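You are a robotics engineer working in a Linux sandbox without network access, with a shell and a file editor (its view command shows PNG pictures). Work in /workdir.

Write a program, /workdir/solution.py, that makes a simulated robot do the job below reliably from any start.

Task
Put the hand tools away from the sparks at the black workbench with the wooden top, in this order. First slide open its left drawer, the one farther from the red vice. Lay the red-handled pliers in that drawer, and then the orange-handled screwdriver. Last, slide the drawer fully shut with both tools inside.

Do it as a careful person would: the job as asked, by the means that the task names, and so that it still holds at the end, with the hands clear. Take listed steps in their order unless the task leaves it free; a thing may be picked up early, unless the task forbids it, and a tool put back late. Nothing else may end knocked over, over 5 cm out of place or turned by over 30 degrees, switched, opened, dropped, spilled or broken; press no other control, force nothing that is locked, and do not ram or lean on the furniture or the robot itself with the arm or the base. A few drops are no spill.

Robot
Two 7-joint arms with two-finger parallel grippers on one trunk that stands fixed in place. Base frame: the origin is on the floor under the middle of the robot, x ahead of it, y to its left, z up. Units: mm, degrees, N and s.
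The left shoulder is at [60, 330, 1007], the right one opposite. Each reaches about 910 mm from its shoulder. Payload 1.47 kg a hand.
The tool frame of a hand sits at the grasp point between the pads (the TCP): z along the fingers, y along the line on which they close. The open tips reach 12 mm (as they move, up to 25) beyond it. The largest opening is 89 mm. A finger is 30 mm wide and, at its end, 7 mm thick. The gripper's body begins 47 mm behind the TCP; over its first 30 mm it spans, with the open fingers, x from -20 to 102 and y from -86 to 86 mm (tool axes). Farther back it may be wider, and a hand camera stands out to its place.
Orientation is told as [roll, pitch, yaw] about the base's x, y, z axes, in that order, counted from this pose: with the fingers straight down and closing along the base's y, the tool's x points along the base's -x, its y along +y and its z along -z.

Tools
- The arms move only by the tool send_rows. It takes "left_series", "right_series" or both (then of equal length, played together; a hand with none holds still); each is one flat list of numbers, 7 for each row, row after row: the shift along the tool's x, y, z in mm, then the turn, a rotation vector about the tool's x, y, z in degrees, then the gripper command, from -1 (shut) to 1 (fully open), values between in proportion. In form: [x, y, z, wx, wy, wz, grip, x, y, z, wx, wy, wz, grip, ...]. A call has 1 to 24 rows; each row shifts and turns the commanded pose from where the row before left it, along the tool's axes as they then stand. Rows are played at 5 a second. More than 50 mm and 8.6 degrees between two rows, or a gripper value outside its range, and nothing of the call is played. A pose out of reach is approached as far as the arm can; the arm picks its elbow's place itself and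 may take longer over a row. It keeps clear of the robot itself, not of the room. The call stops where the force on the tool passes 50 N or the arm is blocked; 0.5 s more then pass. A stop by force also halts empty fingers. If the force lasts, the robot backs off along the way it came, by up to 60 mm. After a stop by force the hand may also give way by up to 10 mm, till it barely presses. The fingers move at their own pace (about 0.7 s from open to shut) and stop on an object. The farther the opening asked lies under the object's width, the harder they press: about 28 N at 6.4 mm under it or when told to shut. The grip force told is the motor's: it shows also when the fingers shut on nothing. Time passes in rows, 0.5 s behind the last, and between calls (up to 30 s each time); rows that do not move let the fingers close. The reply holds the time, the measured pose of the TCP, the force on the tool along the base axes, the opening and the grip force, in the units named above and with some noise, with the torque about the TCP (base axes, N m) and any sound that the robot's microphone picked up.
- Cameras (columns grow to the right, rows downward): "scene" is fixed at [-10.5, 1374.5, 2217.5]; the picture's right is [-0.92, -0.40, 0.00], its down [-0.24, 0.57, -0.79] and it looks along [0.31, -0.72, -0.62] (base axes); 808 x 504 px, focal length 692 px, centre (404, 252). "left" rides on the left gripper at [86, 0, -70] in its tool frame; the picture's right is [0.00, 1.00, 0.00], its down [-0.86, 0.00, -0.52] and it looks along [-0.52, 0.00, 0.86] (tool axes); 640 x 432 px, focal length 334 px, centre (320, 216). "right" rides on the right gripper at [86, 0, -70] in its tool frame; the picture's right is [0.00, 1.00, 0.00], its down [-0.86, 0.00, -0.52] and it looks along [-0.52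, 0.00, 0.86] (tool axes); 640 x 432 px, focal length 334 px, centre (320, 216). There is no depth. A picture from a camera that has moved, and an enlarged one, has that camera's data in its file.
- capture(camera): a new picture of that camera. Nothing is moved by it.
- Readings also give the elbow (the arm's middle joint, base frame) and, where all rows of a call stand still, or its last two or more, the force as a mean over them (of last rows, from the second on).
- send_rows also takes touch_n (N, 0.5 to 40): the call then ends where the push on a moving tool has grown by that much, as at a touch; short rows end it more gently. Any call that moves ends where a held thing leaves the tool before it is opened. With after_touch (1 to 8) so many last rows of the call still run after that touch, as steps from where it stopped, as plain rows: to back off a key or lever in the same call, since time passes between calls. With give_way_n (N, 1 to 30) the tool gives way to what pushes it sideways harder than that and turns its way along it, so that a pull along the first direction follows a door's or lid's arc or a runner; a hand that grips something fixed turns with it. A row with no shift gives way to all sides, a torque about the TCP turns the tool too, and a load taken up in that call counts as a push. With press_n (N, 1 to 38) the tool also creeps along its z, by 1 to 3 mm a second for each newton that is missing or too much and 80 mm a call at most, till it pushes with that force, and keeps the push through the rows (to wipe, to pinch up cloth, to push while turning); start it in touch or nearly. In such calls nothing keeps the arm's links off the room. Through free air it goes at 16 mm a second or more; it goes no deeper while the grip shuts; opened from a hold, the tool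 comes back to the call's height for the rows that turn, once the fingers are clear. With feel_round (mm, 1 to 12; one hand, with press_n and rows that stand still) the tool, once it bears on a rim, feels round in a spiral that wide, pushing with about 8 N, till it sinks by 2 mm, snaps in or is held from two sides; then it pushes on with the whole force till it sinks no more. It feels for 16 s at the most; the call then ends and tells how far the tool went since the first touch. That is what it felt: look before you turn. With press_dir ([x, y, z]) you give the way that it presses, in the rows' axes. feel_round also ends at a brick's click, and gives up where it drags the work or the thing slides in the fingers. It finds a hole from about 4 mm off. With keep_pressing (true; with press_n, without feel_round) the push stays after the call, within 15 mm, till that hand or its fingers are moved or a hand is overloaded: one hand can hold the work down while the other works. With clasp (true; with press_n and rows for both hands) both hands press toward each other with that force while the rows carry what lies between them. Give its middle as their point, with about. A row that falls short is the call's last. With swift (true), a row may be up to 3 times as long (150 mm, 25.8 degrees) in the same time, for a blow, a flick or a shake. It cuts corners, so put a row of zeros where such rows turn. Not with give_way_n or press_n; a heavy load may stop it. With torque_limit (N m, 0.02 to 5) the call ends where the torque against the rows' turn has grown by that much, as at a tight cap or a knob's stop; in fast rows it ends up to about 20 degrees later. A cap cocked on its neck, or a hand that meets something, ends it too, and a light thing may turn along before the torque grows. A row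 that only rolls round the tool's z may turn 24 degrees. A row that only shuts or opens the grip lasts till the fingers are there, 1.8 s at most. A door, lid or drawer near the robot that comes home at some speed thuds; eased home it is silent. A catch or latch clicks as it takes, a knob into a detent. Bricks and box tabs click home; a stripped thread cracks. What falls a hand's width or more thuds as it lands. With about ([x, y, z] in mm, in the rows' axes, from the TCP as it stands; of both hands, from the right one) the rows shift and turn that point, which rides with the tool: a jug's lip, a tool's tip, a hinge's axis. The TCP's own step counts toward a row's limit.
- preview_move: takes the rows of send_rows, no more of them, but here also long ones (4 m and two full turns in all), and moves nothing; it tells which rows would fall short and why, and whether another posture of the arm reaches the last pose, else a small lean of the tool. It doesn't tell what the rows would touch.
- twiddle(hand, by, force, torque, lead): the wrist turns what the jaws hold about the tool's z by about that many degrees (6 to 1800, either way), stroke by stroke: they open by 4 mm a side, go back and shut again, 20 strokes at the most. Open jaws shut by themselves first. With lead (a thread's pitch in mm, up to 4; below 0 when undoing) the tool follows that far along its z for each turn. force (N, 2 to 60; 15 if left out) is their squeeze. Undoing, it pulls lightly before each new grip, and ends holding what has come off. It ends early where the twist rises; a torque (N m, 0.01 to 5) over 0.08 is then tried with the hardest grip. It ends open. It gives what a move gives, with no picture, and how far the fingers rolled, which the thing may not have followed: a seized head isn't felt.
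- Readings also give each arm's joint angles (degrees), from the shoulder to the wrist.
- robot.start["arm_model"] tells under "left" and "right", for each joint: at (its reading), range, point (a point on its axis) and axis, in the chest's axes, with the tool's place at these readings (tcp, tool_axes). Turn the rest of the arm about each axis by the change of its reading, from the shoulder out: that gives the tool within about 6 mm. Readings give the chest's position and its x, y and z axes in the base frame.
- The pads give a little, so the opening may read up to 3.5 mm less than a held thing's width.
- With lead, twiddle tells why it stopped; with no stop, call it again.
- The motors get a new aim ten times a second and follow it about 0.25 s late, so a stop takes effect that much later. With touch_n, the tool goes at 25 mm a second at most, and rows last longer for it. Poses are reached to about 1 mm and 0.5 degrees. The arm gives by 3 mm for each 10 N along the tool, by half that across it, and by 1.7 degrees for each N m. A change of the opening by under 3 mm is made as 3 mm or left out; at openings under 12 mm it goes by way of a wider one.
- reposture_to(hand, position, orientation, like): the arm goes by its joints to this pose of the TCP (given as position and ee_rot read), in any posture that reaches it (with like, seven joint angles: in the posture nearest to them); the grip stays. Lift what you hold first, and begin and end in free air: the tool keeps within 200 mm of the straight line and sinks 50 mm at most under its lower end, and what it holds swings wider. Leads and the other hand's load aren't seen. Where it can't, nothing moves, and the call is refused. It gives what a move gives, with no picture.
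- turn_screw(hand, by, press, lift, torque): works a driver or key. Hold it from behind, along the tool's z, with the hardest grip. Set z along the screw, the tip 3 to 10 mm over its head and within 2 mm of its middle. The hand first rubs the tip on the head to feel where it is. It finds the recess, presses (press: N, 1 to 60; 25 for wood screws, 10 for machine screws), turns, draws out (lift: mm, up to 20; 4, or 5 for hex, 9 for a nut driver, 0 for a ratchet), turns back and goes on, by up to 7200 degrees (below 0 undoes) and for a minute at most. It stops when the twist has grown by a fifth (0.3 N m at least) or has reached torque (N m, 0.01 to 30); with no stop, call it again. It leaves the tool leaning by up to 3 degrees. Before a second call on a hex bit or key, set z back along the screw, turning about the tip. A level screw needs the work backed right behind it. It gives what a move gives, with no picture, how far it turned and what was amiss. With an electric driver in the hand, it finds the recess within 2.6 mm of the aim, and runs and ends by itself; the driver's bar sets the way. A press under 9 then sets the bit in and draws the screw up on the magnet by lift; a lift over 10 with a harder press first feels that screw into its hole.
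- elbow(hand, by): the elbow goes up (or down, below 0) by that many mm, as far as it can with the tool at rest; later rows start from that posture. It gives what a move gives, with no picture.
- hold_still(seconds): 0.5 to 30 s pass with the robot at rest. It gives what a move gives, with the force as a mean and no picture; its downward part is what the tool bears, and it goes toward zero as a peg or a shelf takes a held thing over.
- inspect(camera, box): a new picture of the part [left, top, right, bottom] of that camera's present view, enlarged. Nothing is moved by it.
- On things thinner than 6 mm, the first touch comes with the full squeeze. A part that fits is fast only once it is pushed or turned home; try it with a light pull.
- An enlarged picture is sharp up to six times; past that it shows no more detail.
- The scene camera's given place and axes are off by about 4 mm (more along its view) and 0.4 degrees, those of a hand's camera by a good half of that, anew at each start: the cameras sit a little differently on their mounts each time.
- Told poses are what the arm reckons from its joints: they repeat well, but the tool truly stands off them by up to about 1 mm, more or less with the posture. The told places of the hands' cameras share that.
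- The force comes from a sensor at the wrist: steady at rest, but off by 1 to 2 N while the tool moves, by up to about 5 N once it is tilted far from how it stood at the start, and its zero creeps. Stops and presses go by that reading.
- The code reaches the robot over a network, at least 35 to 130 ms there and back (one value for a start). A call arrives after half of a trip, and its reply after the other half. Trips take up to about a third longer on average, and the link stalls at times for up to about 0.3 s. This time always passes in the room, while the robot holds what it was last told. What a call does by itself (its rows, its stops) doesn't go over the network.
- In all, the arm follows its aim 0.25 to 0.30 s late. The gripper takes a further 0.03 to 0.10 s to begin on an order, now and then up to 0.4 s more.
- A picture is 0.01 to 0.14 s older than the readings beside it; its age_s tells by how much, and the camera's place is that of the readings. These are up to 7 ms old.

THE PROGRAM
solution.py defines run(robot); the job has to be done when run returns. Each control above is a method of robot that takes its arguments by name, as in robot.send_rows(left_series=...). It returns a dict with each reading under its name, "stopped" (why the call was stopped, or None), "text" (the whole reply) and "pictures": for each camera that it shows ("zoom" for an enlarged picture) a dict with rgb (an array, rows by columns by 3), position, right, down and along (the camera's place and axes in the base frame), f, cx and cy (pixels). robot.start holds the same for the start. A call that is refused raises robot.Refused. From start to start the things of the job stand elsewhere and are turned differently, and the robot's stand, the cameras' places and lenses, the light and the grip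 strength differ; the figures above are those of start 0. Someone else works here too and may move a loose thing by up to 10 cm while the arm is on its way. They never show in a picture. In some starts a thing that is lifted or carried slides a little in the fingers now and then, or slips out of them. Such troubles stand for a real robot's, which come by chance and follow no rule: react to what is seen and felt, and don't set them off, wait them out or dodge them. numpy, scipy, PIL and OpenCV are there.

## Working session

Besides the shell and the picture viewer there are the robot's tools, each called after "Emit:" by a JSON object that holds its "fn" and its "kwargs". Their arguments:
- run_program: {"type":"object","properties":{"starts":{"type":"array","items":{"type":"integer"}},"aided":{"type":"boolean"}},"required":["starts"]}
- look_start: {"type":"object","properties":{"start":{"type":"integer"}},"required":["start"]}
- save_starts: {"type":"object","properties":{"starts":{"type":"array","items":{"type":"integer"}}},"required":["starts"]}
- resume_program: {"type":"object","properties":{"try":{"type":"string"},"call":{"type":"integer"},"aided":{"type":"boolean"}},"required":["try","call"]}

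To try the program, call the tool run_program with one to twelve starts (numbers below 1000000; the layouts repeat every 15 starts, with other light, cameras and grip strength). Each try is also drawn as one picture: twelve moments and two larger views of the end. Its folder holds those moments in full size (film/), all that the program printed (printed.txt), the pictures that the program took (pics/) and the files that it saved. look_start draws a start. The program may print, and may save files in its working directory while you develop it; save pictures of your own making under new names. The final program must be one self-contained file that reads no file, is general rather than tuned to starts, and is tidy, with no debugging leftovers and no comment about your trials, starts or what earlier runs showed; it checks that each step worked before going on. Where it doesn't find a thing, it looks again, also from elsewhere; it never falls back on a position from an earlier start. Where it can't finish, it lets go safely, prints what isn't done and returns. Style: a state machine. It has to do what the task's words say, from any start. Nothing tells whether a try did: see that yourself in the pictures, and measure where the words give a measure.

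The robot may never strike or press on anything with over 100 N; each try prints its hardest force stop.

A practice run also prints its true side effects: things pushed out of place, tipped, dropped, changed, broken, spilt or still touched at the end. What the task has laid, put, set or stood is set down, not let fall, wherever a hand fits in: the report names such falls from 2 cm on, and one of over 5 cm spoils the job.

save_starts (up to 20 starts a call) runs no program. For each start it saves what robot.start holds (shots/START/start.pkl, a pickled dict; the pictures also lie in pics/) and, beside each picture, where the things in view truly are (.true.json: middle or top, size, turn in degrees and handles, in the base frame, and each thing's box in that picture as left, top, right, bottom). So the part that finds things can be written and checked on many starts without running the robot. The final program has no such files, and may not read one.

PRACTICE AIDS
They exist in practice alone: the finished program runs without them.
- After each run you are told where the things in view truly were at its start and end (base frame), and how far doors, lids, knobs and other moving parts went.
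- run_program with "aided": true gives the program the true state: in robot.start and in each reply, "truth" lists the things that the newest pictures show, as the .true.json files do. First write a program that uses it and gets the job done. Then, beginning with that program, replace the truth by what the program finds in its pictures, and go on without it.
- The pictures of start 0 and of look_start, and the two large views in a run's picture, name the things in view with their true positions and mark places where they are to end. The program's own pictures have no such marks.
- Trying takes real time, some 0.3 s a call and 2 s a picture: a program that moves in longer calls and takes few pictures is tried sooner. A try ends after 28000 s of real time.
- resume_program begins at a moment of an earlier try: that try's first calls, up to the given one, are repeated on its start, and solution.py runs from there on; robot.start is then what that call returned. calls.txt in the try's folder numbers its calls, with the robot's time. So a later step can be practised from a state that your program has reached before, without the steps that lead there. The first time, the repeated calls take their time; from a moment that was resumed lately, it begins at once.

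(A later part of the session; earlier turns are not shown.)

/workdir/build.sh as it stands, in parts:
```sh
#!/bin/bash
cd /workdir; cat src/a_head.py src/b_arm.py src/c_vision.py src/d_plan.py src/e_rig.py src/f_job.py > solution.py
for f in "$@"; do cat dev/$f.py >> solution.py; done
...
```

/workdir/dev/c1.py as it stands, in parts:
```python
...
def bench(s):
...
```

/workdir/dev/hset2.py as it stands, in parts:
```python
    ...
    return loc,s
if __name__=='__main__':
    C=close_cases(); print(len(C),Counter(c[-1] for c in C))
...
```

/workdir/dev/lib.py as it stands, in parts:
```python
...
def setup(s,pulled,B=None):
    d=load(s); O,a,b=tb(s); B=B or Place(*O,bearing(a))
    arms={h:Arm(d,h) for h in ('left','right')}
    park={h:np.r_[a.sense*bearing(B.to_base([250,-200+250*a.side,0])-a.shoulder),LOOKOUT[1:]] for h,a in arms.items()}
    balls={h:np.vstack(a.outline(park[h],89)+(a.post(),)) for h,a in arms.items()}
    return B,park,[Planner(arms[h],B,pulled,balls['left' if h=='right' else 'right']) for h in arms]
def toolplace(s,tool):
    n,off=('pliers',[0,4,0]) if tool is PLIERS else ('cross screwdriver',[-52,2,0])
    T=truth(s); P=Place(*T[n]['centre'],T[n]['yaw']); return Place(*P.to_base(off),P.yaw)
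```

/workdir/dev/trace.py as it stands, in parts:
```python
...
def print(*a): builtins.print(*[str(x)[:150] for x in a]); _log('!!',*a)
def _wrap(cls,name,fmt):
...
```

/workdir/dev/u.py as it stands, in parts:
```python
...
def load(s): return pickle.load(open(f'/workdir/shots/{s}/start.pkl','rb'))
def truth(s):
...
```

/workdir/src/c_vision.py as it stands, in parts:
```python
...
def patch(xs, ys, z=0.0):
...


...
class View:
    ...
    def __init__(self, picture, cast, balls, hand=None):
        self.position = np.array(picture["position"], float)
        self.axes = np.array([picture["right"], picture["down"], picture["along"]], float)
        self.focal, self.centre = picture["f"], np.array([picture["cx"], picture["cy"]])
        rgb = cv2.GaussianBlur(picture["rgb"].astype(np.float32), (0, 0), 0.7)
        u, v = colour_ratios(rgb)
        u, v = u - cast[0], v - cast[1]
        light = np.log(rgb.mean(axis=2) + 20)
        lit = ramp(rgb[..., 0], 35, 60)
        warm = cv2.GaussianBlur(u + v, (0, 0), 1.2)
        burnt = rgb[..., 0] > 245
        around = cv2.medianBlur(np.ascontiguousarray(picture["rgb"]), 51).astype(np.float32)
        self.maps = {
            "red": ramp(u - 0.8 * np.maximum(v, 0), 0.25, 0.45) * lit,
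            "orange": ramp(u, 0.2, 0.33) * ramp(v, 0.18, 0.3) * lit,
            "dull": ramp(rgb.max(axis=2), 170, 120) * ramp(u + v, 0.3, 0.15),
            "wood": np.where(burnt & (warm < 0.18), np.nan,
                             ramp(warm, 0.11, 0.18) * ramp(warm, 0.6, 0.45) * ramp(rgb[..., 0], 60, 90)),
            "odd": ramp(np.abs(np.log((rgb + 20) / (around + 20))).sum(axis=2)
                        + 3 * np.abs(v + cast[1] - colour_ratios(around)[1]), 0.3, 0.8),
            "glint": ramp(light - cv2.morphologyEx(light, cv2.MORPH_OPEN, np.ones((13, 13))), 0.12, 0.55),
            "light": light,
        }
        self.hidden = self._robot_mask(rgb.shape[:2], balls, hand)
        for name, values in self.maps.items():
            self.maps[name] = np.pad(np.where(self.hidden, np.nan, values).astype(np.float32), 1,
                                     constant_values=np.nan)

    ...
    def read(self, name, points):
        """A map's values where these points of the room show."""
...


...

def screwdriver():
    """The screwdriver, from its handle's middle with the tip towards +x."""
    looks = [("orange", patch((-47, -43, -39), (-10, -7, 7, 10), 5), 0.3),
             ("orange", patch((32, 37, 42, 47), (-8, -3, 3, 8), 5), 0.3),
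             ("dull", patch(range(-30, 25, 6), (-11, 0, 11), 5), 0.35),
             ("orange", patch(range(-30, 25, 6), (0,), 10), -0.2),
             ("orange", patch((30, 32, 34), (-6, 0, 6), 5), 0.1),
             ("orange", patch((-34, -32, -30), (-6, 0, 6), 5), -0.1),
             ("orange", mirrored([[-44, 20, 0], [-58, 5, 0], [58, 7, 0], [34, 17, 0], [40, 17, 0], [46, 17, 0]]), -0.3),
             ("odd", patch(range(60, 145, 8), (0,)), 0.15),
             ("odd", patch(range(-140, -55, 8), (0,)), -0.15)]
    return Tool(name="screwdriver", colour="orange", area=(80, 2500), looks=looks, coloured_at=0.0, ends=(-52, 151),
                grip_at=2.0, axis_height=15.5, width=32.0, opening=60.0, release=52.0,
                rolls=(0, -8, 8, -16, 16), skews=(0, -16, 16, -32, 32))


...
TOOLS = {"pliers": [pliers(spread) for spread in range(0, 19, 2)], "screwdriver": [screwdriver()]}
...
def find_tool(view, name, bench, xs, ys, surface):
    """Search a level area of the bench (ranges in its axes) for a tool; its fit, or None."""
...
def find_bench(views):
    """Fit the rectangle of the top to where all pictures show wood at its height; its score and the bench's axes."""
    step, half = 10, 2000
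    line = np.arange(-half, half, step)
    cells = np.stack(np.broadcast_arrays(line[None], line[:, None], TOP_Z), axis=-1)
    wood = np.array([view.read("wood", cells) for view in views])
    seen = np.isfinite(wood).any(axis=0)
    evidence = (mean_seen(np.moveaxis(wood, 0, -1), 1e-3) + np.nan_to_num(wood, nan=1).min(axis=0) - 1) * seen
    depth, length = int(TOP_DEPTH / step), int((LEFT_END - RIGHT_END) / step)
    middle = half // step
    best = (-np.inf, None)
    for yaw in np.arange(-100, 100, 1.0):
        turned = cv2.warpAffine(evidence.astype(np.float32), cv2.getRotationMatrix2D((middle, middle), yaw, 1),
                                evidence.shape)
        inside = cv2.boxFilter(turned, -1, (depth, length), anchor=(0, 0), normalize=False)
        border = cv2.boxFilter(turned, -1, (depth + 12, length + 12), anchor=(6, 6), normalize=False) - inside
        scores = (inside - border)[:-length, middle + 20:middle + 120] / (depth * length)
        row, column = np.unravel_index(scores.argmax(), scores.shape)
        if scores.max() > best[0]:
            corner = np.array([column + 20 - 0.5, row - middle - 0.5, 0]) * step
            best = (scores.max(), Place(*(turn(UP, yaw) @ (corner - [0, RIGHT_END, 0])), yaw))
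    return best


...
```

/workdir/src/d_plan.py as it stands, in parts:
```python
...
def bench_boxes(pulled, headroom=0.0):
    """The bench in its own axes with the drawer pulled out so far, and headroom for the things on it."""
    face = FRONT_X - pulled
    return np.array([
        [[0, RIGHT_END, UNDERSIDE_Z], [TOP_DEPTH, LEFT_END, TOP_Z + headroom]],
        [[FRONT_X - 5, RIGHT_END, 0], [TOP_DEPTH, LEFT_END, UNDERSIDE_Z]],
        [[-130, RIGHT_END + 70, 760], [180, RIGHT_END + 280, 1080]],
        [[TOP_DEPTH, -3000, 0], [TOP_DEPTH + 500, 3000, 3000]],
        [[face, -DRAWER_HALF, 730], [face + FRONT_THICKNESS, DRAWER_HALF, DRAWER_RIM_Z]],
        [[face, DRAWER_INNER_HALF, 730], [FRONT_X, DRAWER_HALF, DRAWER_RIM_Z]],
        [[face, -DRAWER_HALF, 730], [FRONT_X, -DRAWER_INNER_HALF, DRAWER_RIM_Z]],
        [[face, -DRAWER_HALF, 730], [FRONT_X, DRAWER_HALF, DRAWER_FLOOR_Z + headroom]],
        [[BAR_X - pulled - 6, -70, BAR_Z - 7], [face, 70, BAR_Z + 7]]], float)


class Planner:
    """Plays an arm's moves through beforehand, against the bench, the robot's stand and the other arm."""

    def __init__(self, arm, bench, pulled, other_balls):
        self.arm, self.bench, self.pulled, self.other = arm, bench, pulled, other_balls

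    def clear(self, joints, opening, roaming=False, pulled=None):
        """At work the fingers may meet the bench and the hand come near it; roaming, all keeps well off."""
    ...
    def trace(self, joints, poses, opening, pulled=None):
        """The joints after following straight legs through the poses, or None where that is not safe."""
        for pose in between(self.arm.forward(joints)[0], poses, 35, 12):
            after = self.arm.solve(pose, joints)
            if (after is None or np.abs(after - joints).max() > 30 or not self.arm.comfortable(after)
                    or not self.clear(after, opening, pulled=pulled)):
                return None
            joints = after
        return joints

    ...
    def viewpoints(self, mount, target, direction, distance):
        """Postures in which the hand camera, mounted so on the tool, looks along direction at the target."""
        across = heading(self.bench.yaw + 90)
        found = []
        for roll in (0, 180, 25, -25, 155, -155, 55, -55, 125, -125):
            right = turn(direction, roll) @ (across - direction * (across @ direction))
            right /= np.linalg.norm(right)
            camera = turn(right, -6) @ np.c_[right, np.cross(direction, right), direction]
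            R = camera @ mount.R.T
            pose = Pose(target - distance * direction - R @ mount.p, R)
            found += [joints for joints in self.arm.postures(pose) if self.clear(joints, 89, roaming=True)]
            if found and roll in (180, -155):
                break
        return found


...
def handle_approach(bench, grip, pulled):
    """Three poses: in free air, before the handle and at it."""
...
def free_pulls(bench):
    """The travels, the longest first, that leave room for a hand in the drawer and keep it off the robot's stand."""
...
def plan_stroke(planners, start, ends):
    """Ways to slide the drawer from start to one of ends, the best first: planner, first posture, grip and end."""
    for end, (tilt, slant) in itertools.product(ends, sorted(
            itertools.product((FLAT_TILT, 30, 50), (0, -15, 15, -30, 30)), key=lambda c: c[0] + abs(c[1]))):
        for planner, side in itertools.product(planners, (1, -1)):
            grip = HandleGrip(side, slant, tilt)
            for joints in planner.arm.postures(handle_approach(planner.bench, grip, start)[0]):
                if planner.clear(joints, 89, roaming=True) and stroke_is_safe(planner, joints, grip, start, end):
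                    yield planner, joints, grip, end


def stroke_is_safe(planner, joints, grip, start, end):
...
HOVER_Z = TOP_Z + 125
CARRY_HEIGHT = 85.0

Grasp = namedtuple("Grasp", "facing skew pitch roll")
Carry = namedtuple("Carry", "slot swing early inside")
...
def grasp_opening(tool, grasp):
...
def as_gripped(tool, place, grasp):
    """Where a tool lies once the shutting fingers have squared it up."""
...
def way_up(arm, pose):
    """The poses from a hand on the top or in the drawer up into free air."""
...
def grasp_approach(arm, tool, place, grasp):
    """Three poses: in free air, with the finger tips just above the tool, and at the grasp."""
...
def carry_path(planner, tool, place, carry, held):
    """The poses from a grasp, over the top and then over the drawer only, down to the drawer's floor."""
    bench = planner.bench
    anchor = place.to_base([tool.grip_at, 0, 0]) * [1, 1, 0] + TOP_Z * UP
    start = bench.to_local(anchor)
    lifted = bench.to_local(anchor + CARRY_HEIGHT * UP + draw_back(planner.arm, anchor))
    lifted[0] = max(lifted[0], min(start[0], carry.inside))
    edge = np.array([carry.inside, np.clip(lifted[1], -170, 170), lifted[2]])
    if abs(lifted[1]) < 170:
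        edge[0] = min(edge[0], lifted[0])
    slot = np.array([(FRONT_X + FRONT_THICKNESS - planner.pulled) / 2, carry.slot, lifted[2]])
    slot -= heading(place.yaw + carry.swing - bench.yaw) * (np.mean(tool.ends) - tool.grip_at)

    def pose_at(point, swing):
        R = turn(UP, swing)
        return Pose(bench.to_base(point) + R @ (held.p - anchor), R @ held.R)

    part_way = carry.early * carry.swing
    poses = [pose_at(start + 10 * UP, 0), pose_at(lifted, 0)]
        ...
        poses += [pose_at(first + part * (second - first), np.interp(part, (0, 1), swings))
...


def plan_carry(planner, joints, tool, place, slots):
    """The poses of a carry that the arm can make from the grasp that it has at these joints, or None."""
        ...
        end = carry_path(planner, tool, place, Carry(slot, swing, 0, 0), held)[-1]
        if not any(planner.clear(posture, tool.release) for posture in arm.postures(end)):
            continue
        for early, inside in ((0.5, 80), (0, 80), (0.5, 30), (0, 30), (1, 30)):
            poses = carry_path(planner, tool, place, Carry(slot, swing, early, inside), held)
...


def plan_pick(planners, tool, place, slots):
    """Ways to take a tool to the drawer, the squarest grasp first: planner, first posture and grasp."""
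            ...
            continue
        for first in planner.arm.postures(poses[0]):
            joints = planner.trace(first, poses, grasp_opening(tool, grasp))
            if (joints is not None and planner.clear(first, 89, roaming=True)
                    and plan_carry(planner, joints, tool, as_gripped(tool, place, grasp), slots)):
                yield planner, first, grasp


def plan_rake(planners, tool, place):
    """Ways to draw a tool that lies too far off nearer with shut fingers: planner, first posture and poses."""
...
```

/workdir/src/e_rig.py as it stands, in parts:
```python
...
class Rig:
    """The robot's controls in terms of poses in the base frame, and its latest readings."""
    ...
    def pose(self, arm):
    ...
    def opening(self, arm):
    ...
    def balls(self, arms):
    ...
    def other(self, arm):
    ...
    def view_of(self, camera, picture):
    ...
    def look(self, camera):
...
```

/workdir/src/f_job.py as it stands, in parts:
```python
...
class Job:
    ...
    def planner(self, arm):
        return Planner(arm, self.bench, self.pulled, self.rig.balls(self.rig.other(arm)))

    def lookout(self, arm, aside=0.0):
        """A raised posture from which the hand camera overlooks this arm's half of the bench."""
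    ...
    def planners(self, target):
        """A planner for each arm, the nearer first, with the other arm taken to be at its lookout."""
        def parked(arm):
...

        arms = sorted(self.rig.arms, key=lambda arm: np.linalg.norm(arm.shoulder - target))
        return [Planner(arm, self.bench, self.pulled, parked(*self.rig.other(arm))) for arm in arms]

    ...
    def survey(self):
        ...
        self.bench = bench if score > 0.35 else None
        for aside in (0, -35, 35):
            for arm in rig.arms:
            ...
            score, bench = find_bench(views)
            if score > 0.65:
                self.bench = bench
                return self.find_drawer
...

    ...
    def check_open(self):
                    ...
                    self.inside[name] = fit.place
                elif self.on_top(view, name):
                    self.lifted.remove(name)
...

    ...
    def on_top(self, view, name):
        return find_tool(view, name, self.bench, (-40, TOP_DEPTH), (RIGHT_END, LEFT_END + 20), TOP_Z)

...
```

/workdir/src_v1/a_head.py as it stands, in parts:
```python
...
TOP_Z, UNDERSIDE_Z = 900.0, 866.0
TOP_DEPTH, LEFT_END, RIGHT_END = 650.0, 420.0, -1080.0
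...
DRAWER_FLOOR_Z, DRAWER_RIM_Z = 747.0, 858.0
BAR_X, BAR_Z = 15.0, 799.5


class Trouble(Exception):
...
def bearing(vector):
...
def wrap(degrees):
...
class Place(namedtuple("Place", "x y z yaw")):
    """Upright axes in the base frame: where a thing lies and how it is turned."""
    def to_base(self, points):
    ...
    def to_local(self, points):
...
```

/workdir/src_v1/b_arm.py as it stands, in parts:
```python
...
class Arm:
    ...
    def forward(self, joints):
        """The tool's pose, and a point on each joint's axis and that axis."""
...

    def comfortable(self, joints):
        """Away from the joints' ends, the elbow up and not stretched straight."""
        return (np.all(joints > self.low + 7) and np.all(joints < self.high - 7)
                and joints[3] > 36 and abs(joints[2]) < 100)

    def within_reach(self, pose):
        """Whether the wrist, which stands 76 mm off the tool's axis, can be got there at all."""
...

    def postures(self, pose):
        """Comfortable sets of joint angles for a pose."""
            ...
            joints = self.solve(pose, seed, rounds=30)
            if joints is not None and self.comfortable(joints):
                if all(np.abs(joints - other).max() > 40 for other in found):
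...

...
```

View /workdir/pics/m.png

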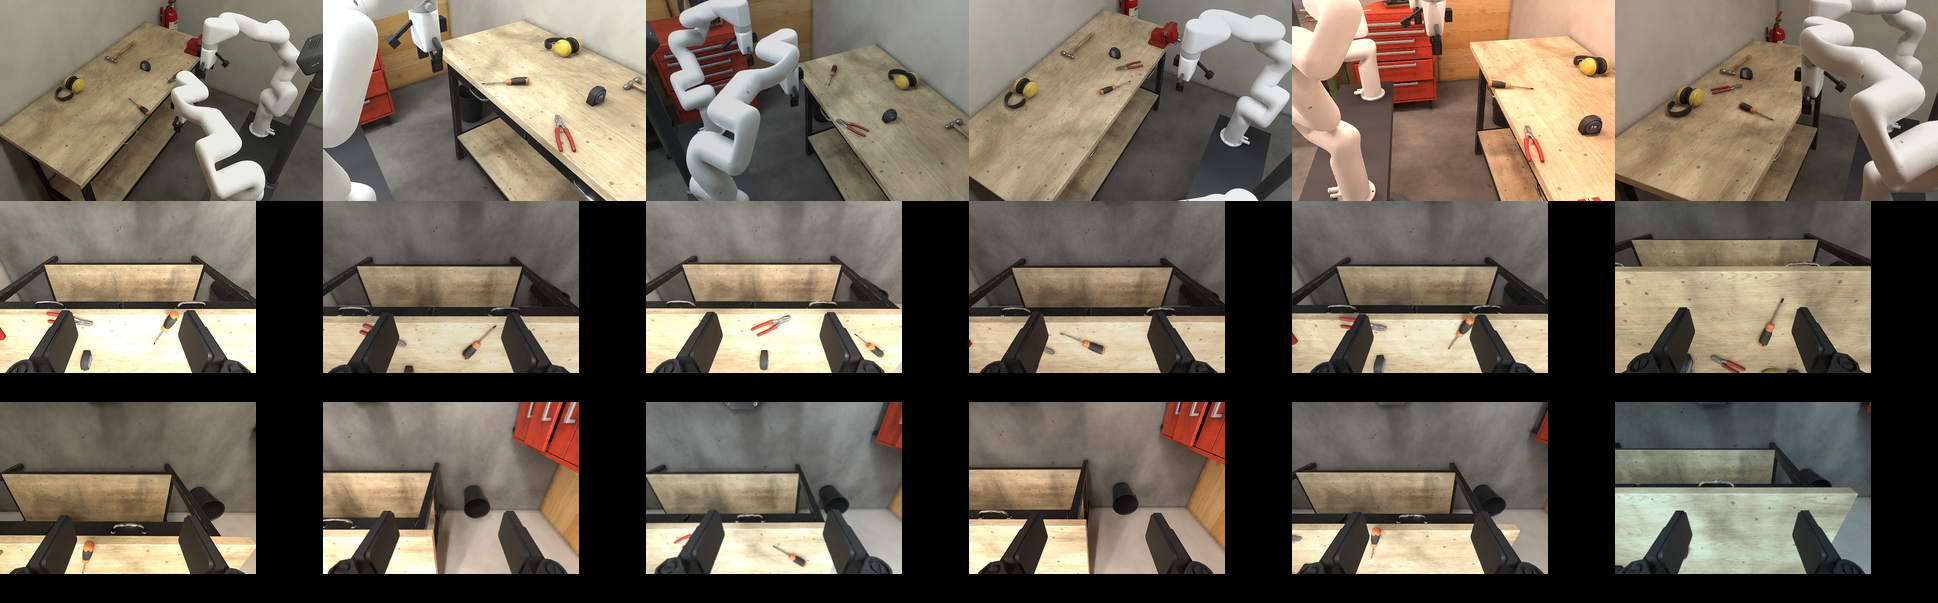

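```bash
cd /workdir && python3 - <<'E'
p='src/c_vision.py'; s=open(p).read()
s=s.replace("burnt = rgb[..., 0] > 245\n","burnt = rgb[..., 0] > 0.94 * np.percentile(rgb[..., 0], 99)\n")
open(p,'w').write(s)
E
cd dev && cat > v2.py <<'E'
from lib import *
exec(open('/workdir/src/e_rig.py').read())
import json
from multiprocessing import Pool
class R0:
    def __init__(s,d): s.start=d
def one(s):
    d=load(s); rig=Rig(R0(d)); O,a,b=tb(s%15); B=Place(*O,bearing(a)); out=[]
    views={c:rig.view_of(c,p) for c,p in d['pictures'].items()}
    sc,Bf=find_bench(list(views.values())); l=B.to_local(Bf.p)
    out.append(('bench',s,'',sc,l[0],l[1],wrap(Bf.yaw-B.yaw),1))
    T=truth(s)
    for name,n,off in (('pliers','pliers',[0,4,0]),('screwdriver','cross screwdriver',[-52,2,0])):
        if n not in T: continue
        P=Place(*T[n]['centre'],T[n]['yaw']); P=Place(*P.to_base(off),P.yaw)
        for c,v in views.items():
            t=TOOLS[name][0]; pts=P.to_base(patch(np.linspace(*t.ends,12),(-15,0,15)))
            vis=np.isfinite(v.read('light',pts)).mean()
            f=find_tool(v,name,B,(-40,650),(-1080,440),900)
            out.append((name,s,c,f.score,*P.to_local(f.place.p)[:2],wrap(f.place.yaw-P.yaw),vis) if f else (name,s,c,0,0,0,0,vis))
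    return out
if __name__=='__main__':
    cv2.setNumThreads(1)
    with Pool(8) as p: R=[r for o in p.map(one,list(range(20))+list(range(1000,1120))) for r in o]
    for k in('bench','pliers','screwdriver'):
        Q=[r for r in R if r[0]==k]; full=[r for r in Q if r[7]>.95]
        print(k,len(Q),len(full),'score pct',np.percentile([r[3] for r in full],[0,2,10,50]).round(2).tolist())
        for r in Q:
            bad=(r[3]<.5 or abs(r[4])>50 or abs(r[5])>130 or abs(r[6])>6) if k=='bench' else ((r[7]>.95 and r[3]<.8) or abs(r[4])>30 or abs(r[5])>30 or abs(r[6])>15)
            if bad: print('  ',r[:3],np.array(r[3:]).round(2).tolist())
E
nproc; time OMP_NUM_THREADS=1 OPENBLAS_NUM_THREADS=1 python3 v2.py
```

```text
2
bench 140 140 score pct [0.43, 0.54, 0.61, 0.81]
   ('bench', 2, '') [0.82, -69.38, -43.39, 6.0, 1.0]
   ('bench', 1041, '') [0.79, -51.73, -10.51, 3.0, 1.0]
   ('bench', 1056, '') [0.78, -61.66, 57.77, 2.0, 1.0]
   ('bench', 1069, '') [0.58, -46.94, 68.47, -7.0, 1.0]
   ('bench', 1072, '') [0.46, -84.0, -4.0, 0.0, 1.0]
   ('bench', 1096, '') [0.43, -27.92, -15.58, -2.0, 1.0]
   ('bench', 1117, '') [0.7, -79.29, 29.0, 2.0, 1.0]
pliers 420 183 score pct [0.0, 0.43, 0.91, 1.11]
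   ('pliers', 5, 'left') [0.69, -70.88, 5.7, 165.0, 0.17]
   ('pliers', 12, 'left') [0.69, -70.09, 2.99, 174.0, 0.25]
   ('pliers', 19, 'scene') [0.76, 1.28, -11.98, 3.0, 1.0]
   ('pliers', 1010, 'left') [0.78, -75.56, -3.9, 164.0, 0.28]
   ('pliers', 1014, 'scene') [0.69, 10.54, -16.7, -3.0, 1.0]
   ('pliers', 1019, 'scene') [0.78, -2.72, -34.31, 2.0, 1.0]
   ('pliers', 1024, 'scene') [0.0, 0.0, 0.0, 0.0, 1.0]
   ('pliers', 1025, 'scene') [0.83, -46.36, 6.66, -171.0, 0.44]
   ('pliers', 1027, 'scene') [0.0, 0.0, 0.0, 0.0, 1.0]
   ('pliers', 1032, 'scene') [1.1, 36.26, 6.07, 0.0, 1.0]
   ('pliers', 1032, 'left') [0.67, -75.95, 6.96, 178.0, 0.22]
   ('pliers', 1046, 'scene') [0.73, 11.91, -21.21, -3.0, 1.0]
   ('pliers', 1054, 'scene') [0.76, -9.06, 9.95, -16.0, 0.47]
   ('pliers', 1068, 'scene') [1.15, -38.24, -10.63, 1.0, 1.0]
   ('pliers', 1072, 'scene') [0.0, 0.0, 0.0, 0.0, 1.0]
   ('pliers', 1092, 'left') [0.79, -74.36, 4.4, 177.0, 0.28]
   ('pliers', 1094, 'right') [0.66, -263.57, -135.8, 100.0, 0.28]
   ('pliers', 1102, 'scene') [0.71, 1.26, 25.26, 3.0, 1.0]
   ('pliers', 1111, 'scene') [0.99, -37.36, -20.38, -5.0, 0.89]
   ('pliers', 1117, 'scene') [0.0, 0.0, 0.0, 0.0, 1.0]
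   ('pliers', 1119, 'scene') [0.67, 8.23, 17.74, -1.0, 1.0]
screwdriver 420 233 score pct [0.0, 0.0, 0.81, 0.95]
   ('screwdriver', 1, 'scene') [0.96, -2.16, -13.57, -175.0, 1.0]
   ('screwdriver', 1, 'left') [0.77, -7.29, -3.4, 177.0, 1.0]
   ('screwdriver', 4, 'left') [0.0, 0.0, 0.0, 0.0, 1.0]
   ('screwdriver', 8, 'scene') [0.85, 12.59, 0.69, -178.0, 1.0]
   ('screwdriver', 8, 'left') [0.89, -1.77, -3.15, 179.0, 0.5]
   ('screwdriver', 12, 'scene') [0.0, 0.0, 0.0, 0.0, 1.0]
   ('screwdriver', 16, 'scene') [1.0, -1.68, 13.92, -175.0, 1.0]
   ('screwdriver', 16, 'right') [0.83, 2.58, -5.05, -178.0, 0.94]
   ('screwdriver', 16, 'left') [0.79, -2.44, 0.41, 178.0, 1.0]
   ('screwdriver', 18, 'scene') [0.88, -23.84, -9.9, 177.0, 1.0]
   ('screwdriver', 18, 'left') [0.91, -7.17, -17.96, 171.0, 0.42]
   ('screwdriver', 1000, 'left') [0.74, 0.35, -5.37, 176.0, 1.0]
   ('screwdriver', 1005, 'right') [0.78, 1.92, 1.6, 0.0, 0.97]
   ('screwdriver', 1006, 'scene') [0.96, -1.39, -15.94, -175.0, 1.0]
   ('screwdriver', 1006, 'left') [0.84, 0.03, -1.87, -177.0, 1.0]
   ('screwdriver', 1008, 'left') [0.9, -2.09, -15.91, 171.0, 0.5]
   ('screwdriver', 1013, 'scene') [0.76, -4.63, 2.15, 2.0, 1.0]
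   ('screwdriver', 1013, 'left') [0.86, -11.36, -1.17, -179.0, 0.75]
   ('screwdriver', 1015, 'left') [0.73, -6.43, -3.67, 177.0, 0.89]
   ('screwdriver', 1021, 'right') [0.88, -0.32, -2.02, -175.0, 1.0]
   ('screwdriver', 1021, 'left') [0.84, -12.34, 0.18, -177.0, 1.0]
   ('screwdriver', 1023, 'left') [0.89, -7.15, -17.0, 171.0, 0.5]
   ('screwdriver', 1024, 'scene') [1.02, -12.03, 7.57, -179.0, 1.0]
   ('screwdriver', 1027, 'scene') [0.0, 0.0, 0.0, 0.0, 1.0]
   ('screwdriver', 1028, 'left') [0.87, -7.81, -3.71, 179.0, 0.58]
   ('screwdriver', 1030, 'left') [0.75, -5.87, -2.57, 177.0, 1.0]
   ('screwdriver', 1036, 'left') [0.76, -1.11, 9.06, -169.0, 1.0]
   ('screwdriver', 1038, 'left') [0.89, -7.6, -11.81, 170.0, 0.58]
   ('screwdriver', 1041, 'left') [0.81, -7.19, -31.91, 0.0, 0.58]
   ('screwdriver', 1046, 'scene') [0.0, 0.0, 0.0, 0.0, 1.0]
   ('screwdriver', 1047, 'right') [0.85, -0.27, 2.36, 179.0, 0.53]
   ('screwdriver', 1051, 'right') [0.76, -14.0, -8.91, 161.0, 0.97]
   ('screwdriver', 1053, 'left') [0.93, -2.57, -16.0, -16.0, 0.64]
   ('screwdriver', 1058, 'left') [0.86, -5.11, -3.86, -180.0, 0.58]
   ('screwdriver', 1066, 'left') [0.83, -0.64, 2.19, -177.0, 1.0]
   ('screwdriver', 1068, 'scene') [0.89, -30.61, -9.34, 0.0, 1.0]
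   ('screwdriver', 1068, 'left') [0.95, -10.77, -22.0, 172.0, 0.5]
   ('screwdriver', 1075, 'left') [0.75, -0.05, -2.51, 177.0, 1.0]
   ('screwdriver', 1078, 'right') [0.75, 0.0, -0.68, 3.0, 0.97]
   ('screwdriver', 1083, 'scene') [0.87, -4.54, -12.36, -179.0, 1.0]
   ('screwdriver', 1083, 'left') [0.93, -8.71, -4.36, 171.0, 0.5]
   ('screwdriver', 1085, 'left') [0.77, 3.44, -11.81, -3.0, 1.0]
   ('screwdriver', 1090, 'left') [0.77, 10.4, -3.84, -1.0, 1.0]
   ('screwdriver', 1094, 'scene') [0.93, -9.5, -36.07, 3.0, 1.0]
   ('screwdriver', 1095, 'left') [0.0, 0.0, 0.0, 0.0, 1.0]
   ('screwdriver', 1096, 'scene') [0.81, 6.71, -35.98, -1.0, 1.0]
   ('screwdriver', 1096, 'left') [0.86, -5.36, -4.16, 178.0, 0.86]
   ('screwdriver', 1097, 'right') [0.83, -13.21, -2.29, 177.0, 1.0]
   ('screwdriver', 1098, 'left') [0.8, -5.67, -11.88, -19.0, 0.47]
   ('screwdriver', 1103, 'left') [0.85, -14.1, -3.22, -180.0, 0.58]
   ('screwdriver', 1105, 'left') [0.79, 9.23, -1.72, -2.0, 1.0]
   ('screwdriver', 1113, 'scene') [0.83, -3.63, -12.32, 177.0, 1.0]
   ('screwdriver', 1117, 'scene') [0.0, 0.0, 0.0, 0.0, 1.0]
real	6m56.394s
user	13m28.678s
sys	0m3.661s
```

```bash
cd /workdir && python3 - <<'E'
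def sub(p,pairs):
    s=open(p).read()
    for a,b in pairs:
        assert s.count(a)==1,(p,a,s.count(a))
        s=s.replace(a,b)
    open(p,'w').write(s)
sub('src/a_head.py',[("BAR_X, BAR_Z = 15.0, 799.5\n","BAR_X, BAR_Z = 15.0, 799.5\nVICE_Y = RIGHT_END + 280\n")])
sub('src/b_arm.py',[('''    def comfortable(self, joints):
        """Away from the joints' ends, the elbow up and not stretched straight."""
        return (np.all(joints > self.low + 7) and np.all(joints < self.high - 7)
                and joints[3] > 36 and abs(joints[2]) < 100)
''','''    def comfortable(self, joints, margin):
        """Away from the joints' ends by the margin, the elbow up and not stretched straight."""
        return (np.all(joints > self.low + margin) and np.all(joints < self.high - margin)
                and joints[3] > 16 + 4 * margin and abs(joints[2]) < 100)
'''),
("    def postures(self, pose):","    def postures(self, pose, margin):"),
("self.comfortable(joints):","self.comfortable(joints, margin):")])
sub('src/d_plan.py',[
("[180, RIGHT_END + 280, 1080]","[180, VICE_Y, 1080]"),
('''    def __init__(self, arm, bench, pulled, other_balls):
        self.arm, self.bench, self.pulled, self.other = arm, bench, pulled, other_balls
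''','''    def __init__(self, arm, bench, pulled, other_balls, margin):
        self.arm, self.bench, self.pulled, self.other, self.margin = arm, bench, pulled, other_balls, margin

    def postures(self, pose):
        """The postures for a pose in free air."""
        return [joints for joints in self.arm.postures(pose, self.margin) if self.clear(joints, 89, roaming=True)]
'''),
("not self.arm.comfortable(after)\n","not self.arm.comfortable(after, self.margin)\n"),
("            found += [joints for joints in self.arm.postures(pose) if self.clear(joints, 89, roaming=True)]\n","            found += self.postures(pose)\n"),
('''            for joints in planner.arm.postures(handle_approach(planner.bench, grip, start)[0]):
                if planner.clear(joints, 89, roaming=True) and stroke_is_safe(planner, joints, grip, start, end):
''','''            for joints in planner.postures(handle_approach(planner.bench, grip, start)[0]):
                if stroke_is_safe(planner, joints, grip, start, end):
'''),
("for posture in arm.postures(end)):","for posture in arm.postures(end, planner.margin)):"),
('''        for first in planner.arm.postures(poses[0]):
            joints = planner.trace(first, poses, grasp_opening(tool, grasp))
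            if (joints is not None and planner.clear(first, 89, roaming=True)
                    and plan_carry(planner, joints, tool, as_gripped(tool, place, grasp), slots)):
''','''        for first in planner.postures(poses[0]):
            joints = planner.trace(first, poses, grasp_opening(tool, grasp))
            if joints is not None and plan_carry(planner, joints, tool, as_gripped(tool, place, grasp), slots):
'''),
("        for first in planner.arm.postures(poses[0]):\n            if stroke","        for first in planner.postures(poses[0]):\n            if stroke"),
('''    lifted[0] = max(lifted[0], min(start[0], carry.inside))
    edge = np.array([carry.inside, np.clip(lifted[1], -170, 170), lifted[2]])
    if abs(lifted[1]) < 170:
        edge[0] = min(edge[0], lifted[0])
''','''    if abs(lifted[1]) > OVER_DRAWER:
        lifted[0] = max(lifted[0], carry.inside)
    edge = np.array([min(lifted[0], carry.inside), np.clip(lifted[1], -OVER_DRAWER, OVER_DRAWER), lifted[2]])
'''),
("CARRY_HEIGHT = 85.0\n","CARRY_HEIGHT = 85.0\nOVER_DRAWER = 170.0\n"),
("for early, inside in ((0.5, 80), (0, 80), (0.5, 30), (0, 30), (1, 30)):","for inside, early in itertools.product((90, 60, 30), (1, 0.5, 0)):"),
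])
sub('src/f_job.py',[
('''        return Planner(arm, self.bench, self.pulled, self.rig.balls(self.rig.other(arm)))
''','''        """For moves from where the arms are now."""
        return Planner(arm, self.bench, self.pulled, self.rig.balls(self.rig.other(arm)), margin=3)
'''),
('''        """A planner for each arm, the nearer first, with the other arm taken to be at its lookout."""''','''        """For planning ahead with room to spare: one for each arm, the nearer first, the other at its lookout."""'''),
("parked(*self.rig.other(arm))) for arm in arms]","parked(*self.rig.other(arm)), margin=7) for arm in arms]"),
("for aside in (0, -35, 35):","for aside, enough in ((0, 0.65), (-35, 0.55), (35, 0.35)):"),
("            if score > 0.65:\n","            if score > enough:\n"),
("(RIGHT_END, LEFT_END + 20), TOP_Z)","(VICE_Y, LEFT_END + 20), TOP_Z)"),
("elif self.on_top(view, name):",'elif self.on_top(view, name) or self.on_top(self.rig.look("scene"), name):'),
])
s=open('dev/trace.py').read()
s+='''
import pickle as _pk
_VN=[0]
def _vo(r,s,camera,picture):
    _VN[0]+=1
    carrier=next((a for a in s.arms if a.name==camera),None)
    hand=carrier and (tuple(s.pose(carrier)),s.opening(carrier))
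    _pk.dump((camera,s.casts[camera],s.balls(s.other(carrier)),hand),open(f'view_{_VN[0]:03d}.pkl','wb'))
    return f"   view {_VN[0]} {camera}"
_wrap(Rig,'view_of',_vo)
'''
open('dev/trace.py','w').write(s)
s=open('dev/lib.py').read()
s=s.replace("balls['left' if h=='right' else 'right']) for h in arms]","balls['left' if h=='right' else 'right'],7) for h in arms]")
s=s.replace("def toolplace(s,tool):\n    n,off=('pliers',[0,4,0]) if tool is PLIERS else","def toolplace(s,tool):\n    n,off=('pliers',[0,4,0]) if tool.name=='pliers' else")
open('dev/lib.py','w').write(s)
E
cd dev; cat > p3.py <<'E'
from lib import *
from multiprocessing import Pool
_cp=carry_path
last=[None]
def carry_path(planner,tool,place,carry,held):
    last[0]=carry; return _cp(planner,tool,place,carry,held)
def one(s):
    B,park,pl=setup(s,0); out=[]
    pls=sorted(pl,key=lambda p:np.linalg.norm(p.arm.shoulder-B.p))
    t=time.process_time(); r=next(plan_stroke(pls,0,free_pulls(B)),None); end=r[3]
    B,park,pl=setup(s,end); pls=sorted(pl,key=lambda p:np.linalg.norm(p.arm.shoulder-B.p))
    r2=next(plan_stroke(pls,end,[0]),None)
    line=f"{s:2d} {r[0].arm.name[0]}{tuple(r[2])} {end} {r2 and (r2[0].arm.name[0],tuple(r2[2]))} {time.process_time()-t:.1f}s"
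    for name in TOOLS:
        tool=TOOLS[name][0]; P=toolplace(s,tool); t=time.process_time()
        pls=sorted(pl,key=lambda p:np.linalg.norm(p.arm.shoulder-P.p))
        for slot in (-125,125):
            r=next(plan_pick(pls,tool,P,[slot]),None)
            line+=f" | {name[0]} "+(f"{r[0].arm.name[0]}{tuple(r[2])} sw{last[0].swing:.0f} e{last[0].early} in{last[0].inside}" if r else 'NONE')
        line+=f" {time.process_time()-t:.1f}s"
    return line
if __name__=='__main__':
    with Pool(2) as p: print('\n'.join(p.map(one,range(15))))
E
time OMP_NUM_THREADS=1 OPENBLAS_NUM_THREADS=1 python3 p3.py
```

```text
multiprocessing.pool.RemoteTraceback: 
"""
Traceback (most recent call last):
  File "/workdir/dev/p3.py", line 19, in one
    line+=f" | {name[0]} "+(f"{r[0].arm.name[0]}{tuple(r[2])} sw{last[0].swing:.0f} e{last[0].early} in{last[0].inside}" if r else 'NONE')
                                                                 ^^^^^^^^^^^^^
AttributeError: 'NoneType' object has no attribute 'swing'
"""

The above exception was the direct cause of the following exception:

Traceback (most recent call last):
  File "/workdir/dev/p3.py", line 23, in <module>
    with Pool(2) as p: print('\n'.join(p.map(one,range(15))))
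                                       ~~~~~^^^^^^^^^^^^^^^
AttributeError: 'NoneType' object has no attribute 'swing'

real	0m9.212s
user	0m15.144s
sys	0m0.214s
```

```bash
cd /workdir/dev; sed -i 's/^def one(s):/import lib; lib.carry_path=carry_path\ndef one(s):/' p3.py; time OMP_NUM_THREADS=1 OPENBLAS_NUM_THREADS=1 python3 p3.py
```

```text
 0 r(1, 0, 8.0) 300 ('r', (1, 0, 8.0)) 0.2s | p r(0, 0, 8, 0) sw34 e0.5 in30 | p r(0, 0, 24, 0) sw34 e0 in90 6.8s | s l(180, 0, 32, 0) sw-59 e0.5 in90 | s l(180, 0, 32, 0) sw-59 e0.5 in90 0.2s
 1 l(-1, 30, 8.0) 300 ('r', (1, 15, 8.0)) 1.3s | p r(0, 0, 16, 0) sw11 e0.5 in30 | p r(0, 0, 32, 0) sw-9 e1 in90 23.4s | s l(0, 0, 0, 0) sw-74 e1 in90 | s l(0, 0, 0, 0) sw-74 e1 in90 0.2s
 2 r(1, 0, 8.0) 270 ('r', (1, 0, 8.0)) 0.1s | p r(0, 0, 0, 0) sw-53 e1 in90 | p r(0, 0, 0, 0) sw-53 e1 in90 0.2s | s r(180, 0, 16, 0) sw80 e1 in90 | s r(180, 0, 16, 0) sw80 e1 in90 0.2s
 3 r(1, 0, 8.0) 270 ('r', (1, 0, 8.0)) 0.1s | p r(180, 0, 0, -4) sw-12 e1 in90 | p r(180, 0, 0, -4) sw-12 e1 in90 0.2s | s r(180, 0, 8, 0) sw-22 e1 in60 | s r(180, 0, 8, 0) sw-22 e1 in60 0.2s
 4 r(1, 30, 50) 290 ('r', (1, 30, 50)) 5.7s | p r(0, 0, 0, 0) sw-82 e1 in90 | p r(0, 0, 0, 0) sw-82 e1 in90 0.2s | s l(180, 0, 24, 0) sw-59 e1 in90 | s l(180, 0, 24, 0) sw-59 e1 in90 0.2s
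 5 r(1, 0, 8.0) 300 ('r', (1, 0, 8.0)) 0.2s | p r(180, 0, 8, 0) sw147 e0.5 in30 | p r(180, 0, 24, 0) sw127 e1 in60 4.5s | s l(180, 0, 40, 0) sw39 e0.5 in90 | s l(180, 0, 40, 0) sw39 e0.5 in90 0.3s
 6 r(1, 0, 8.0) 300 ('r', (1, 0, 8.0)) 0.1s | p r(0, 0, 0, 0) sw61 e1 in90 | p r(0, 0, 0, 0) sw61 e1 in90 0.3s | s r(180, 0, 8, 0) sw-6 e1 in90 | s r(180, 0, 8, 0) sw-6 e1 in90 0.2s
 7 r(1, 30, 50) 290 ('r', (1, 30, 50)) 6.9s | p r(180, 0, 48, 0) sw-135 e1 in60 | p r(180, 0, 48, 0) sw45 e1 in90 1.6s | s l(180, 0, 8, 0) sw-76 e1 in90 | s l(180, 0, 8, 0) sw-76 e1 in90 0.3s
 8 r(1, 0, 8.0) 270 ('r', (1, 0, 8.0)) 0.1s | p r(0, 0, 0, 0) sw-89 e1 in90 | p r(0, 0, 0, 0) sw-89 e1 in90 0.3s | s r(0, 0, 0, 0) sw-72 e1 in90 | s r(0, 0, 0, 0) sw-72 e1 in90 0.2s
 9 l(-1, 0, 8.0) 300 ('l', (-1, 0, 8.0)) 0.2s | p r(0, 0, 0, 0) sw57 e1 in30 | p r(0, 0, 16, 0) sw57 e0.5 in90 10.9s | s r(0, 0, 8, 0) sw10 e1 in30 | s r(0, 0, 8, 0) sw10 e1 in30 0.4s
10 r(1, 0, 8.0) 300 ('r', (1, 0, 8.0)) 0.2s | p r(0, 0, 0, 0) sw-35 e1 in30 | p r(0, 0, 16, 0) sw-35 e1 in60 5.6s | s l(0, 0, 8, 0) sw-78 e1 in90 | s l(0, 0, 8, 0) sw-78 e1 in90 0.2s
11 r(1, 30, 50) 290 ('r', (1, 30, 50)) 6.4s | p r(180, 0, 32, 0) sw-27 e1 in90 | p r(180, 0, 32, 0) sw153 e1 in90 0.4s | s r(0, 0, 8, 0) sw26 e1 in90 | s r(0, 0, 8, 0) sw26 e1 in90 0.2s
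12 l(-1, 30, 8.0) 300 ('r', (1, 15, 8.0)) 1.1s | p l(0, 0, 8, 0) sw-22 e1 in90 | p l(0, 0, 8, 0) sw-22 e1 in90 0.2s | s l(0, 0, 0, -8) sw2 e1 in90 | s l(0, 0, 0, -8) sw2 e1 in90 0.2s
13 r(1, 0, 8.0) 300 ('r', (1, 0, 8.0)) 0.2s | p r(0, 0, 0, 0) sw-33 e1 in30 | p r(0, 0, 16, 0) sw-33 e1 in60 6.8s | s r(180, 0, 16, 0) sw-59 e0 in90 | s r(180, 0, 24, 0) sw101 e1 in90 2.1s
14 r(1, 0, 8.0) 300 ('r', (1, 0, 8.0)) 0.2s | p r(0, 0, 16, 0) sw42 e0.5 in60 | p r(0, 0, 24, 0) sw42 e0.5 in90 1.7s | s r(180, 0, 16, 0) sw29 e0 in60 | s r(180, 0, 32, 0) sw9 e1 in90 1.1s
real	0m49.090s
user	1m32.902s
sys	0m0.160s
```

```bash
cd /workdir && cat > dev/sub.py <<'E'
def sub(p,pairs):
    s=open(p).read()
    for a,b in pairs:
        assert s.count(a)==1,(p,a,s.count(a))
        s=s.replace(a,b)
    open(p,'w').write(s)
def between(p,a,b,new):
    s=open(p).read(); i=s.index(a); j=s.index(b,i) if b else len(s)
    open(p,'w').write(s[:i]+new+s[j:])
E
python3 - <<'E'
import sys; sys.path.insert(0,'dev')
from sub import *
between('src/d_plan.py','def plan_carry','def plan_rake','''def plan_carry(planner, joints, tool, place, slots, insides=INSIDES):
    """The poses of a carry that the arm can make from the grasp that it has at these joints, or None."""
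    arm = planner.arm
    held = arm.forward(joints)[0]
    square = [wrap(planner.bench.yaw + side - place.yaw) for side in (90, -90)]
    swings = sorted((abs(swing + lap) + 5 * abs(askew), swing + lap + askew)
                    for swing in square for lap in (-360, 0, 360) for askew in (0, -20, 20)
                    if abs(joints[6] - arm.sense * (swing + lap)) < 230 and abs(swing + lap) < 270)
    for inside, (_, swing), slot in itertools.product(insides, swings, slots):
        paths = [carry_path(planner, tool, place, Carry(slot, swing, early, inside), held) for early in (1, 0.5, 0)]
        paths = [poses for poses in paths if all(arm.within_reach(pose) for pose in poses)]
        if paths and any(planner.clear(end, tool.release) for end in arm.postures(paths[0][-1], planner.margin)):
            for poses in paths:
                if planner.trace(joints, poses + way_up(arm, poses[-1]), tool.release) is not None:
                    return poses
    return None


def plan_pick(planners, tool, place, slots):
    """Ways to take a tool to the drawer: planner, first posture and grasp.

    Square grasps come first, and carries that keep well inside the top's edge."""
    def awkwardness(way):
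        skew, pitch, roll, inside = way
        return abs(skew) + pitch + 2.5 * abs(roll) - inside

    ways = sorted(itertools.product(tool.skews, range(0, 49, 8), tool.rolls, INSIDES), key=awkwardness)
    for (*style, inside), planner, facing in itertools.product(ways, planners, (0, 180)):
        grasp = Grasp(facing, *style)
        poses = grasp_approach(planner.arm, tool, place, grasp)
        if not all(planner.arm.within_reach(pose) for pose in poses):
            continue
        for first in planner.postures(poses[0]):
            joints = planner.trace(first, poses, grasp_opening(tool, grasp))
            if joints is not None and plan_carry(planner, joints, tool, as_gripped(tool, place, grasp), slots, [inside]):
                yield planner, first, grasp


''')
sub('src/d_plan.py',[("OVER_DRAWER = 170.0\n","OVER_DRAWER = 170.0      # how far from the drawer's middle a tool may cross the top's edge\nINSIDES = (90, 60, 30)   # how far inside that edge it is carried till then\n")])
s=open('dev/p3.py').read()
s=s.replace('''def carry_path(planner,tool,place,carry,held):
    last[0]=carry; return _cp(planner,tool,place,carry,held)''','''class L(list): pass
def carry_path(planner,tool,place,carry,held):
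    r=L(_cp(planner,tool,place,carry,held)); r.c=carry; return r
_pc=plan_carry
def plan_carry(*a):
    r=_pc(*a)
    if r: last[0]=r.c
    return r''').replace("lib.carry_path=carry_path","lib.carry_path=carry_path; lib.plan_carry=plan_carry")
open('dev/p3.py','w').write(s)
E
cd dev; time OMP_NUM_THREADS=1 OPENBLAS_NUM_THREADS=1 python3 p3.py | cut -d'|' -f2-
```

```text
 p r(0, 0, 24, 0) sw34 e0 in90 | p r(0, 0, 24, 0) sw34 e0 in90 4.3s | s l(180, 0, 32, 0) sw-59 e0.5 in90 | s l(180, 0, 32, 0) sw-59 e0.5 in90 0.4s
 p r(0, 0, 24, 0) sw-149 e0.5 in90 | p r(0, 0, 32, 0) sw-9 e1 in90 4.2s | s l(0, 0, 0, 0) sw-74 e1 in90 | s l(0, 0, 0, 0) sw-74 e1 in90 0.2s
 p r(0, 0, 0, 0) sw-53 e1 in90 | p r(0, 0, 0, 0) sw-53 e1 in90 0.2s | s r(180, 0, 16, 0) sw80 e1 in90 | s r(180, 0, 16, 0) sw80 e1 in90 0.2s
 p r(180, 0, 0, -4) sw-12 e1 in90 | p r(180, 0, 0, -4) sw-12 e1 in90 0.2s | s r(180, 0, 16, 0) sw-22 e1 in90 | s r(180, 0, 16, 0) sw-22 e1 in90 0.3s
 p r(0, 0, 0, 0) sw-82 e1 in90 | p r(0, 0, 0, 0) sw-82 e1 in90 0.2s | s l(180, 0, 24, 0) sw-59 e1 in90 | s l(180, 0, 24, 0) sw-59 e1 in90 0.3s
 p l(180, 0, 32, 0) sw-33 e0 in90 | p l(180, 0, 32, 0) sw-33 e0 in90 4.1s | s l(180, 0, 40, 0) sw39 e0.5 in90 | s l(180, 0, 40, 0) sw39 e0.5 in90 0.4s
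 p r(0, 0, 0, 0) sw61 e1 in90 | p r(0, 0, 0, 0) sw61 e1 in90 0.2s | s r(180, 0, 8, 0) sw-6 e1 in90 | s r(180, 0, 8, 0) sw-6 e1 in90 0.3s
 p r(180, 0, 48, 0) sw-115 e1 in90 | p r(180, 0, 48, 0) sw45 e1 in90 1.1s | s l(180, 0, 8, 0) sw-76 e1 in90 | s l(180, 0, 8, 0) sw-76 e1 in90 0.2s
 p r(0, 0, 0, 0) sw-89 e1 in90 | p r(0, 0, 0, 0) sw-89 e1 in90 0.3s | s r(0, 0, 0, 0) sw-72 e1 in90 | s r(0, 0, 0, 0) sw-72 e1 in90 0.4s
 p r(0, 0, 16, 0) sw57 e0.5 in90 | p r(0, 0, 16, 0) sw57 e0.5 in90 1.6s | s r(0, 0, 24, 0) sw-170 e0.5 in90 | s r(0, 0, 24, 0) sw-10 e1 in90 0.8s
 p r(0, 0, 8, 0) sw-215 e0.5 in90 | p r(180, 0, 16, 0) sw145 e1 in90 1.4s | s l(0, 0, 8, 0) sw-78 e1 in90 | s l(0, 0, 8, 0) sw-78 e1 in90 0.2s
 p r(180, 0, 32, 0) sw-27 e1 in90 | p r(180, 0, 32, 0) sw153 e1 in90 0.4s | s r(0, 0, 8, 0) sw26 e1 in90 | s r(0, 0, 8, 0) sw26 e1 in90 0.2s
 p l(0, 0, 8, 0) sw-22 e1 in90 | p l(0, 0, 8, 0) sw-22 e1 in90 0.2s | s l(0, 0, 0, -8) sw2 e1 in90 | s l(0, 0, 0, -8) sw2 e1 in90 0.2s
 p r(0, 0, 8, 0) sw-213 e0.5 in90 | p r(180, 0, 16, 0) sw147 e1 in90 1.2s | s r(180, 0, 16, 0) sw-59 e0 in90 | s r(180, 0, 24, 0) sw101 e1 in90 0.8s
 p r(0, 0, 24, 0) sw42 e0.5 in90 | p r(0, 0, 24, 0) sw42 e0.5 in90 1.1s | s r(180, 0, 24, 0) sw29 e0 in90 | s r(180, 0, 32, 0) sw9 e1 in90 0.4s
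real	0m30.751s
user	0m53.617s
sys	0m0.218s
```

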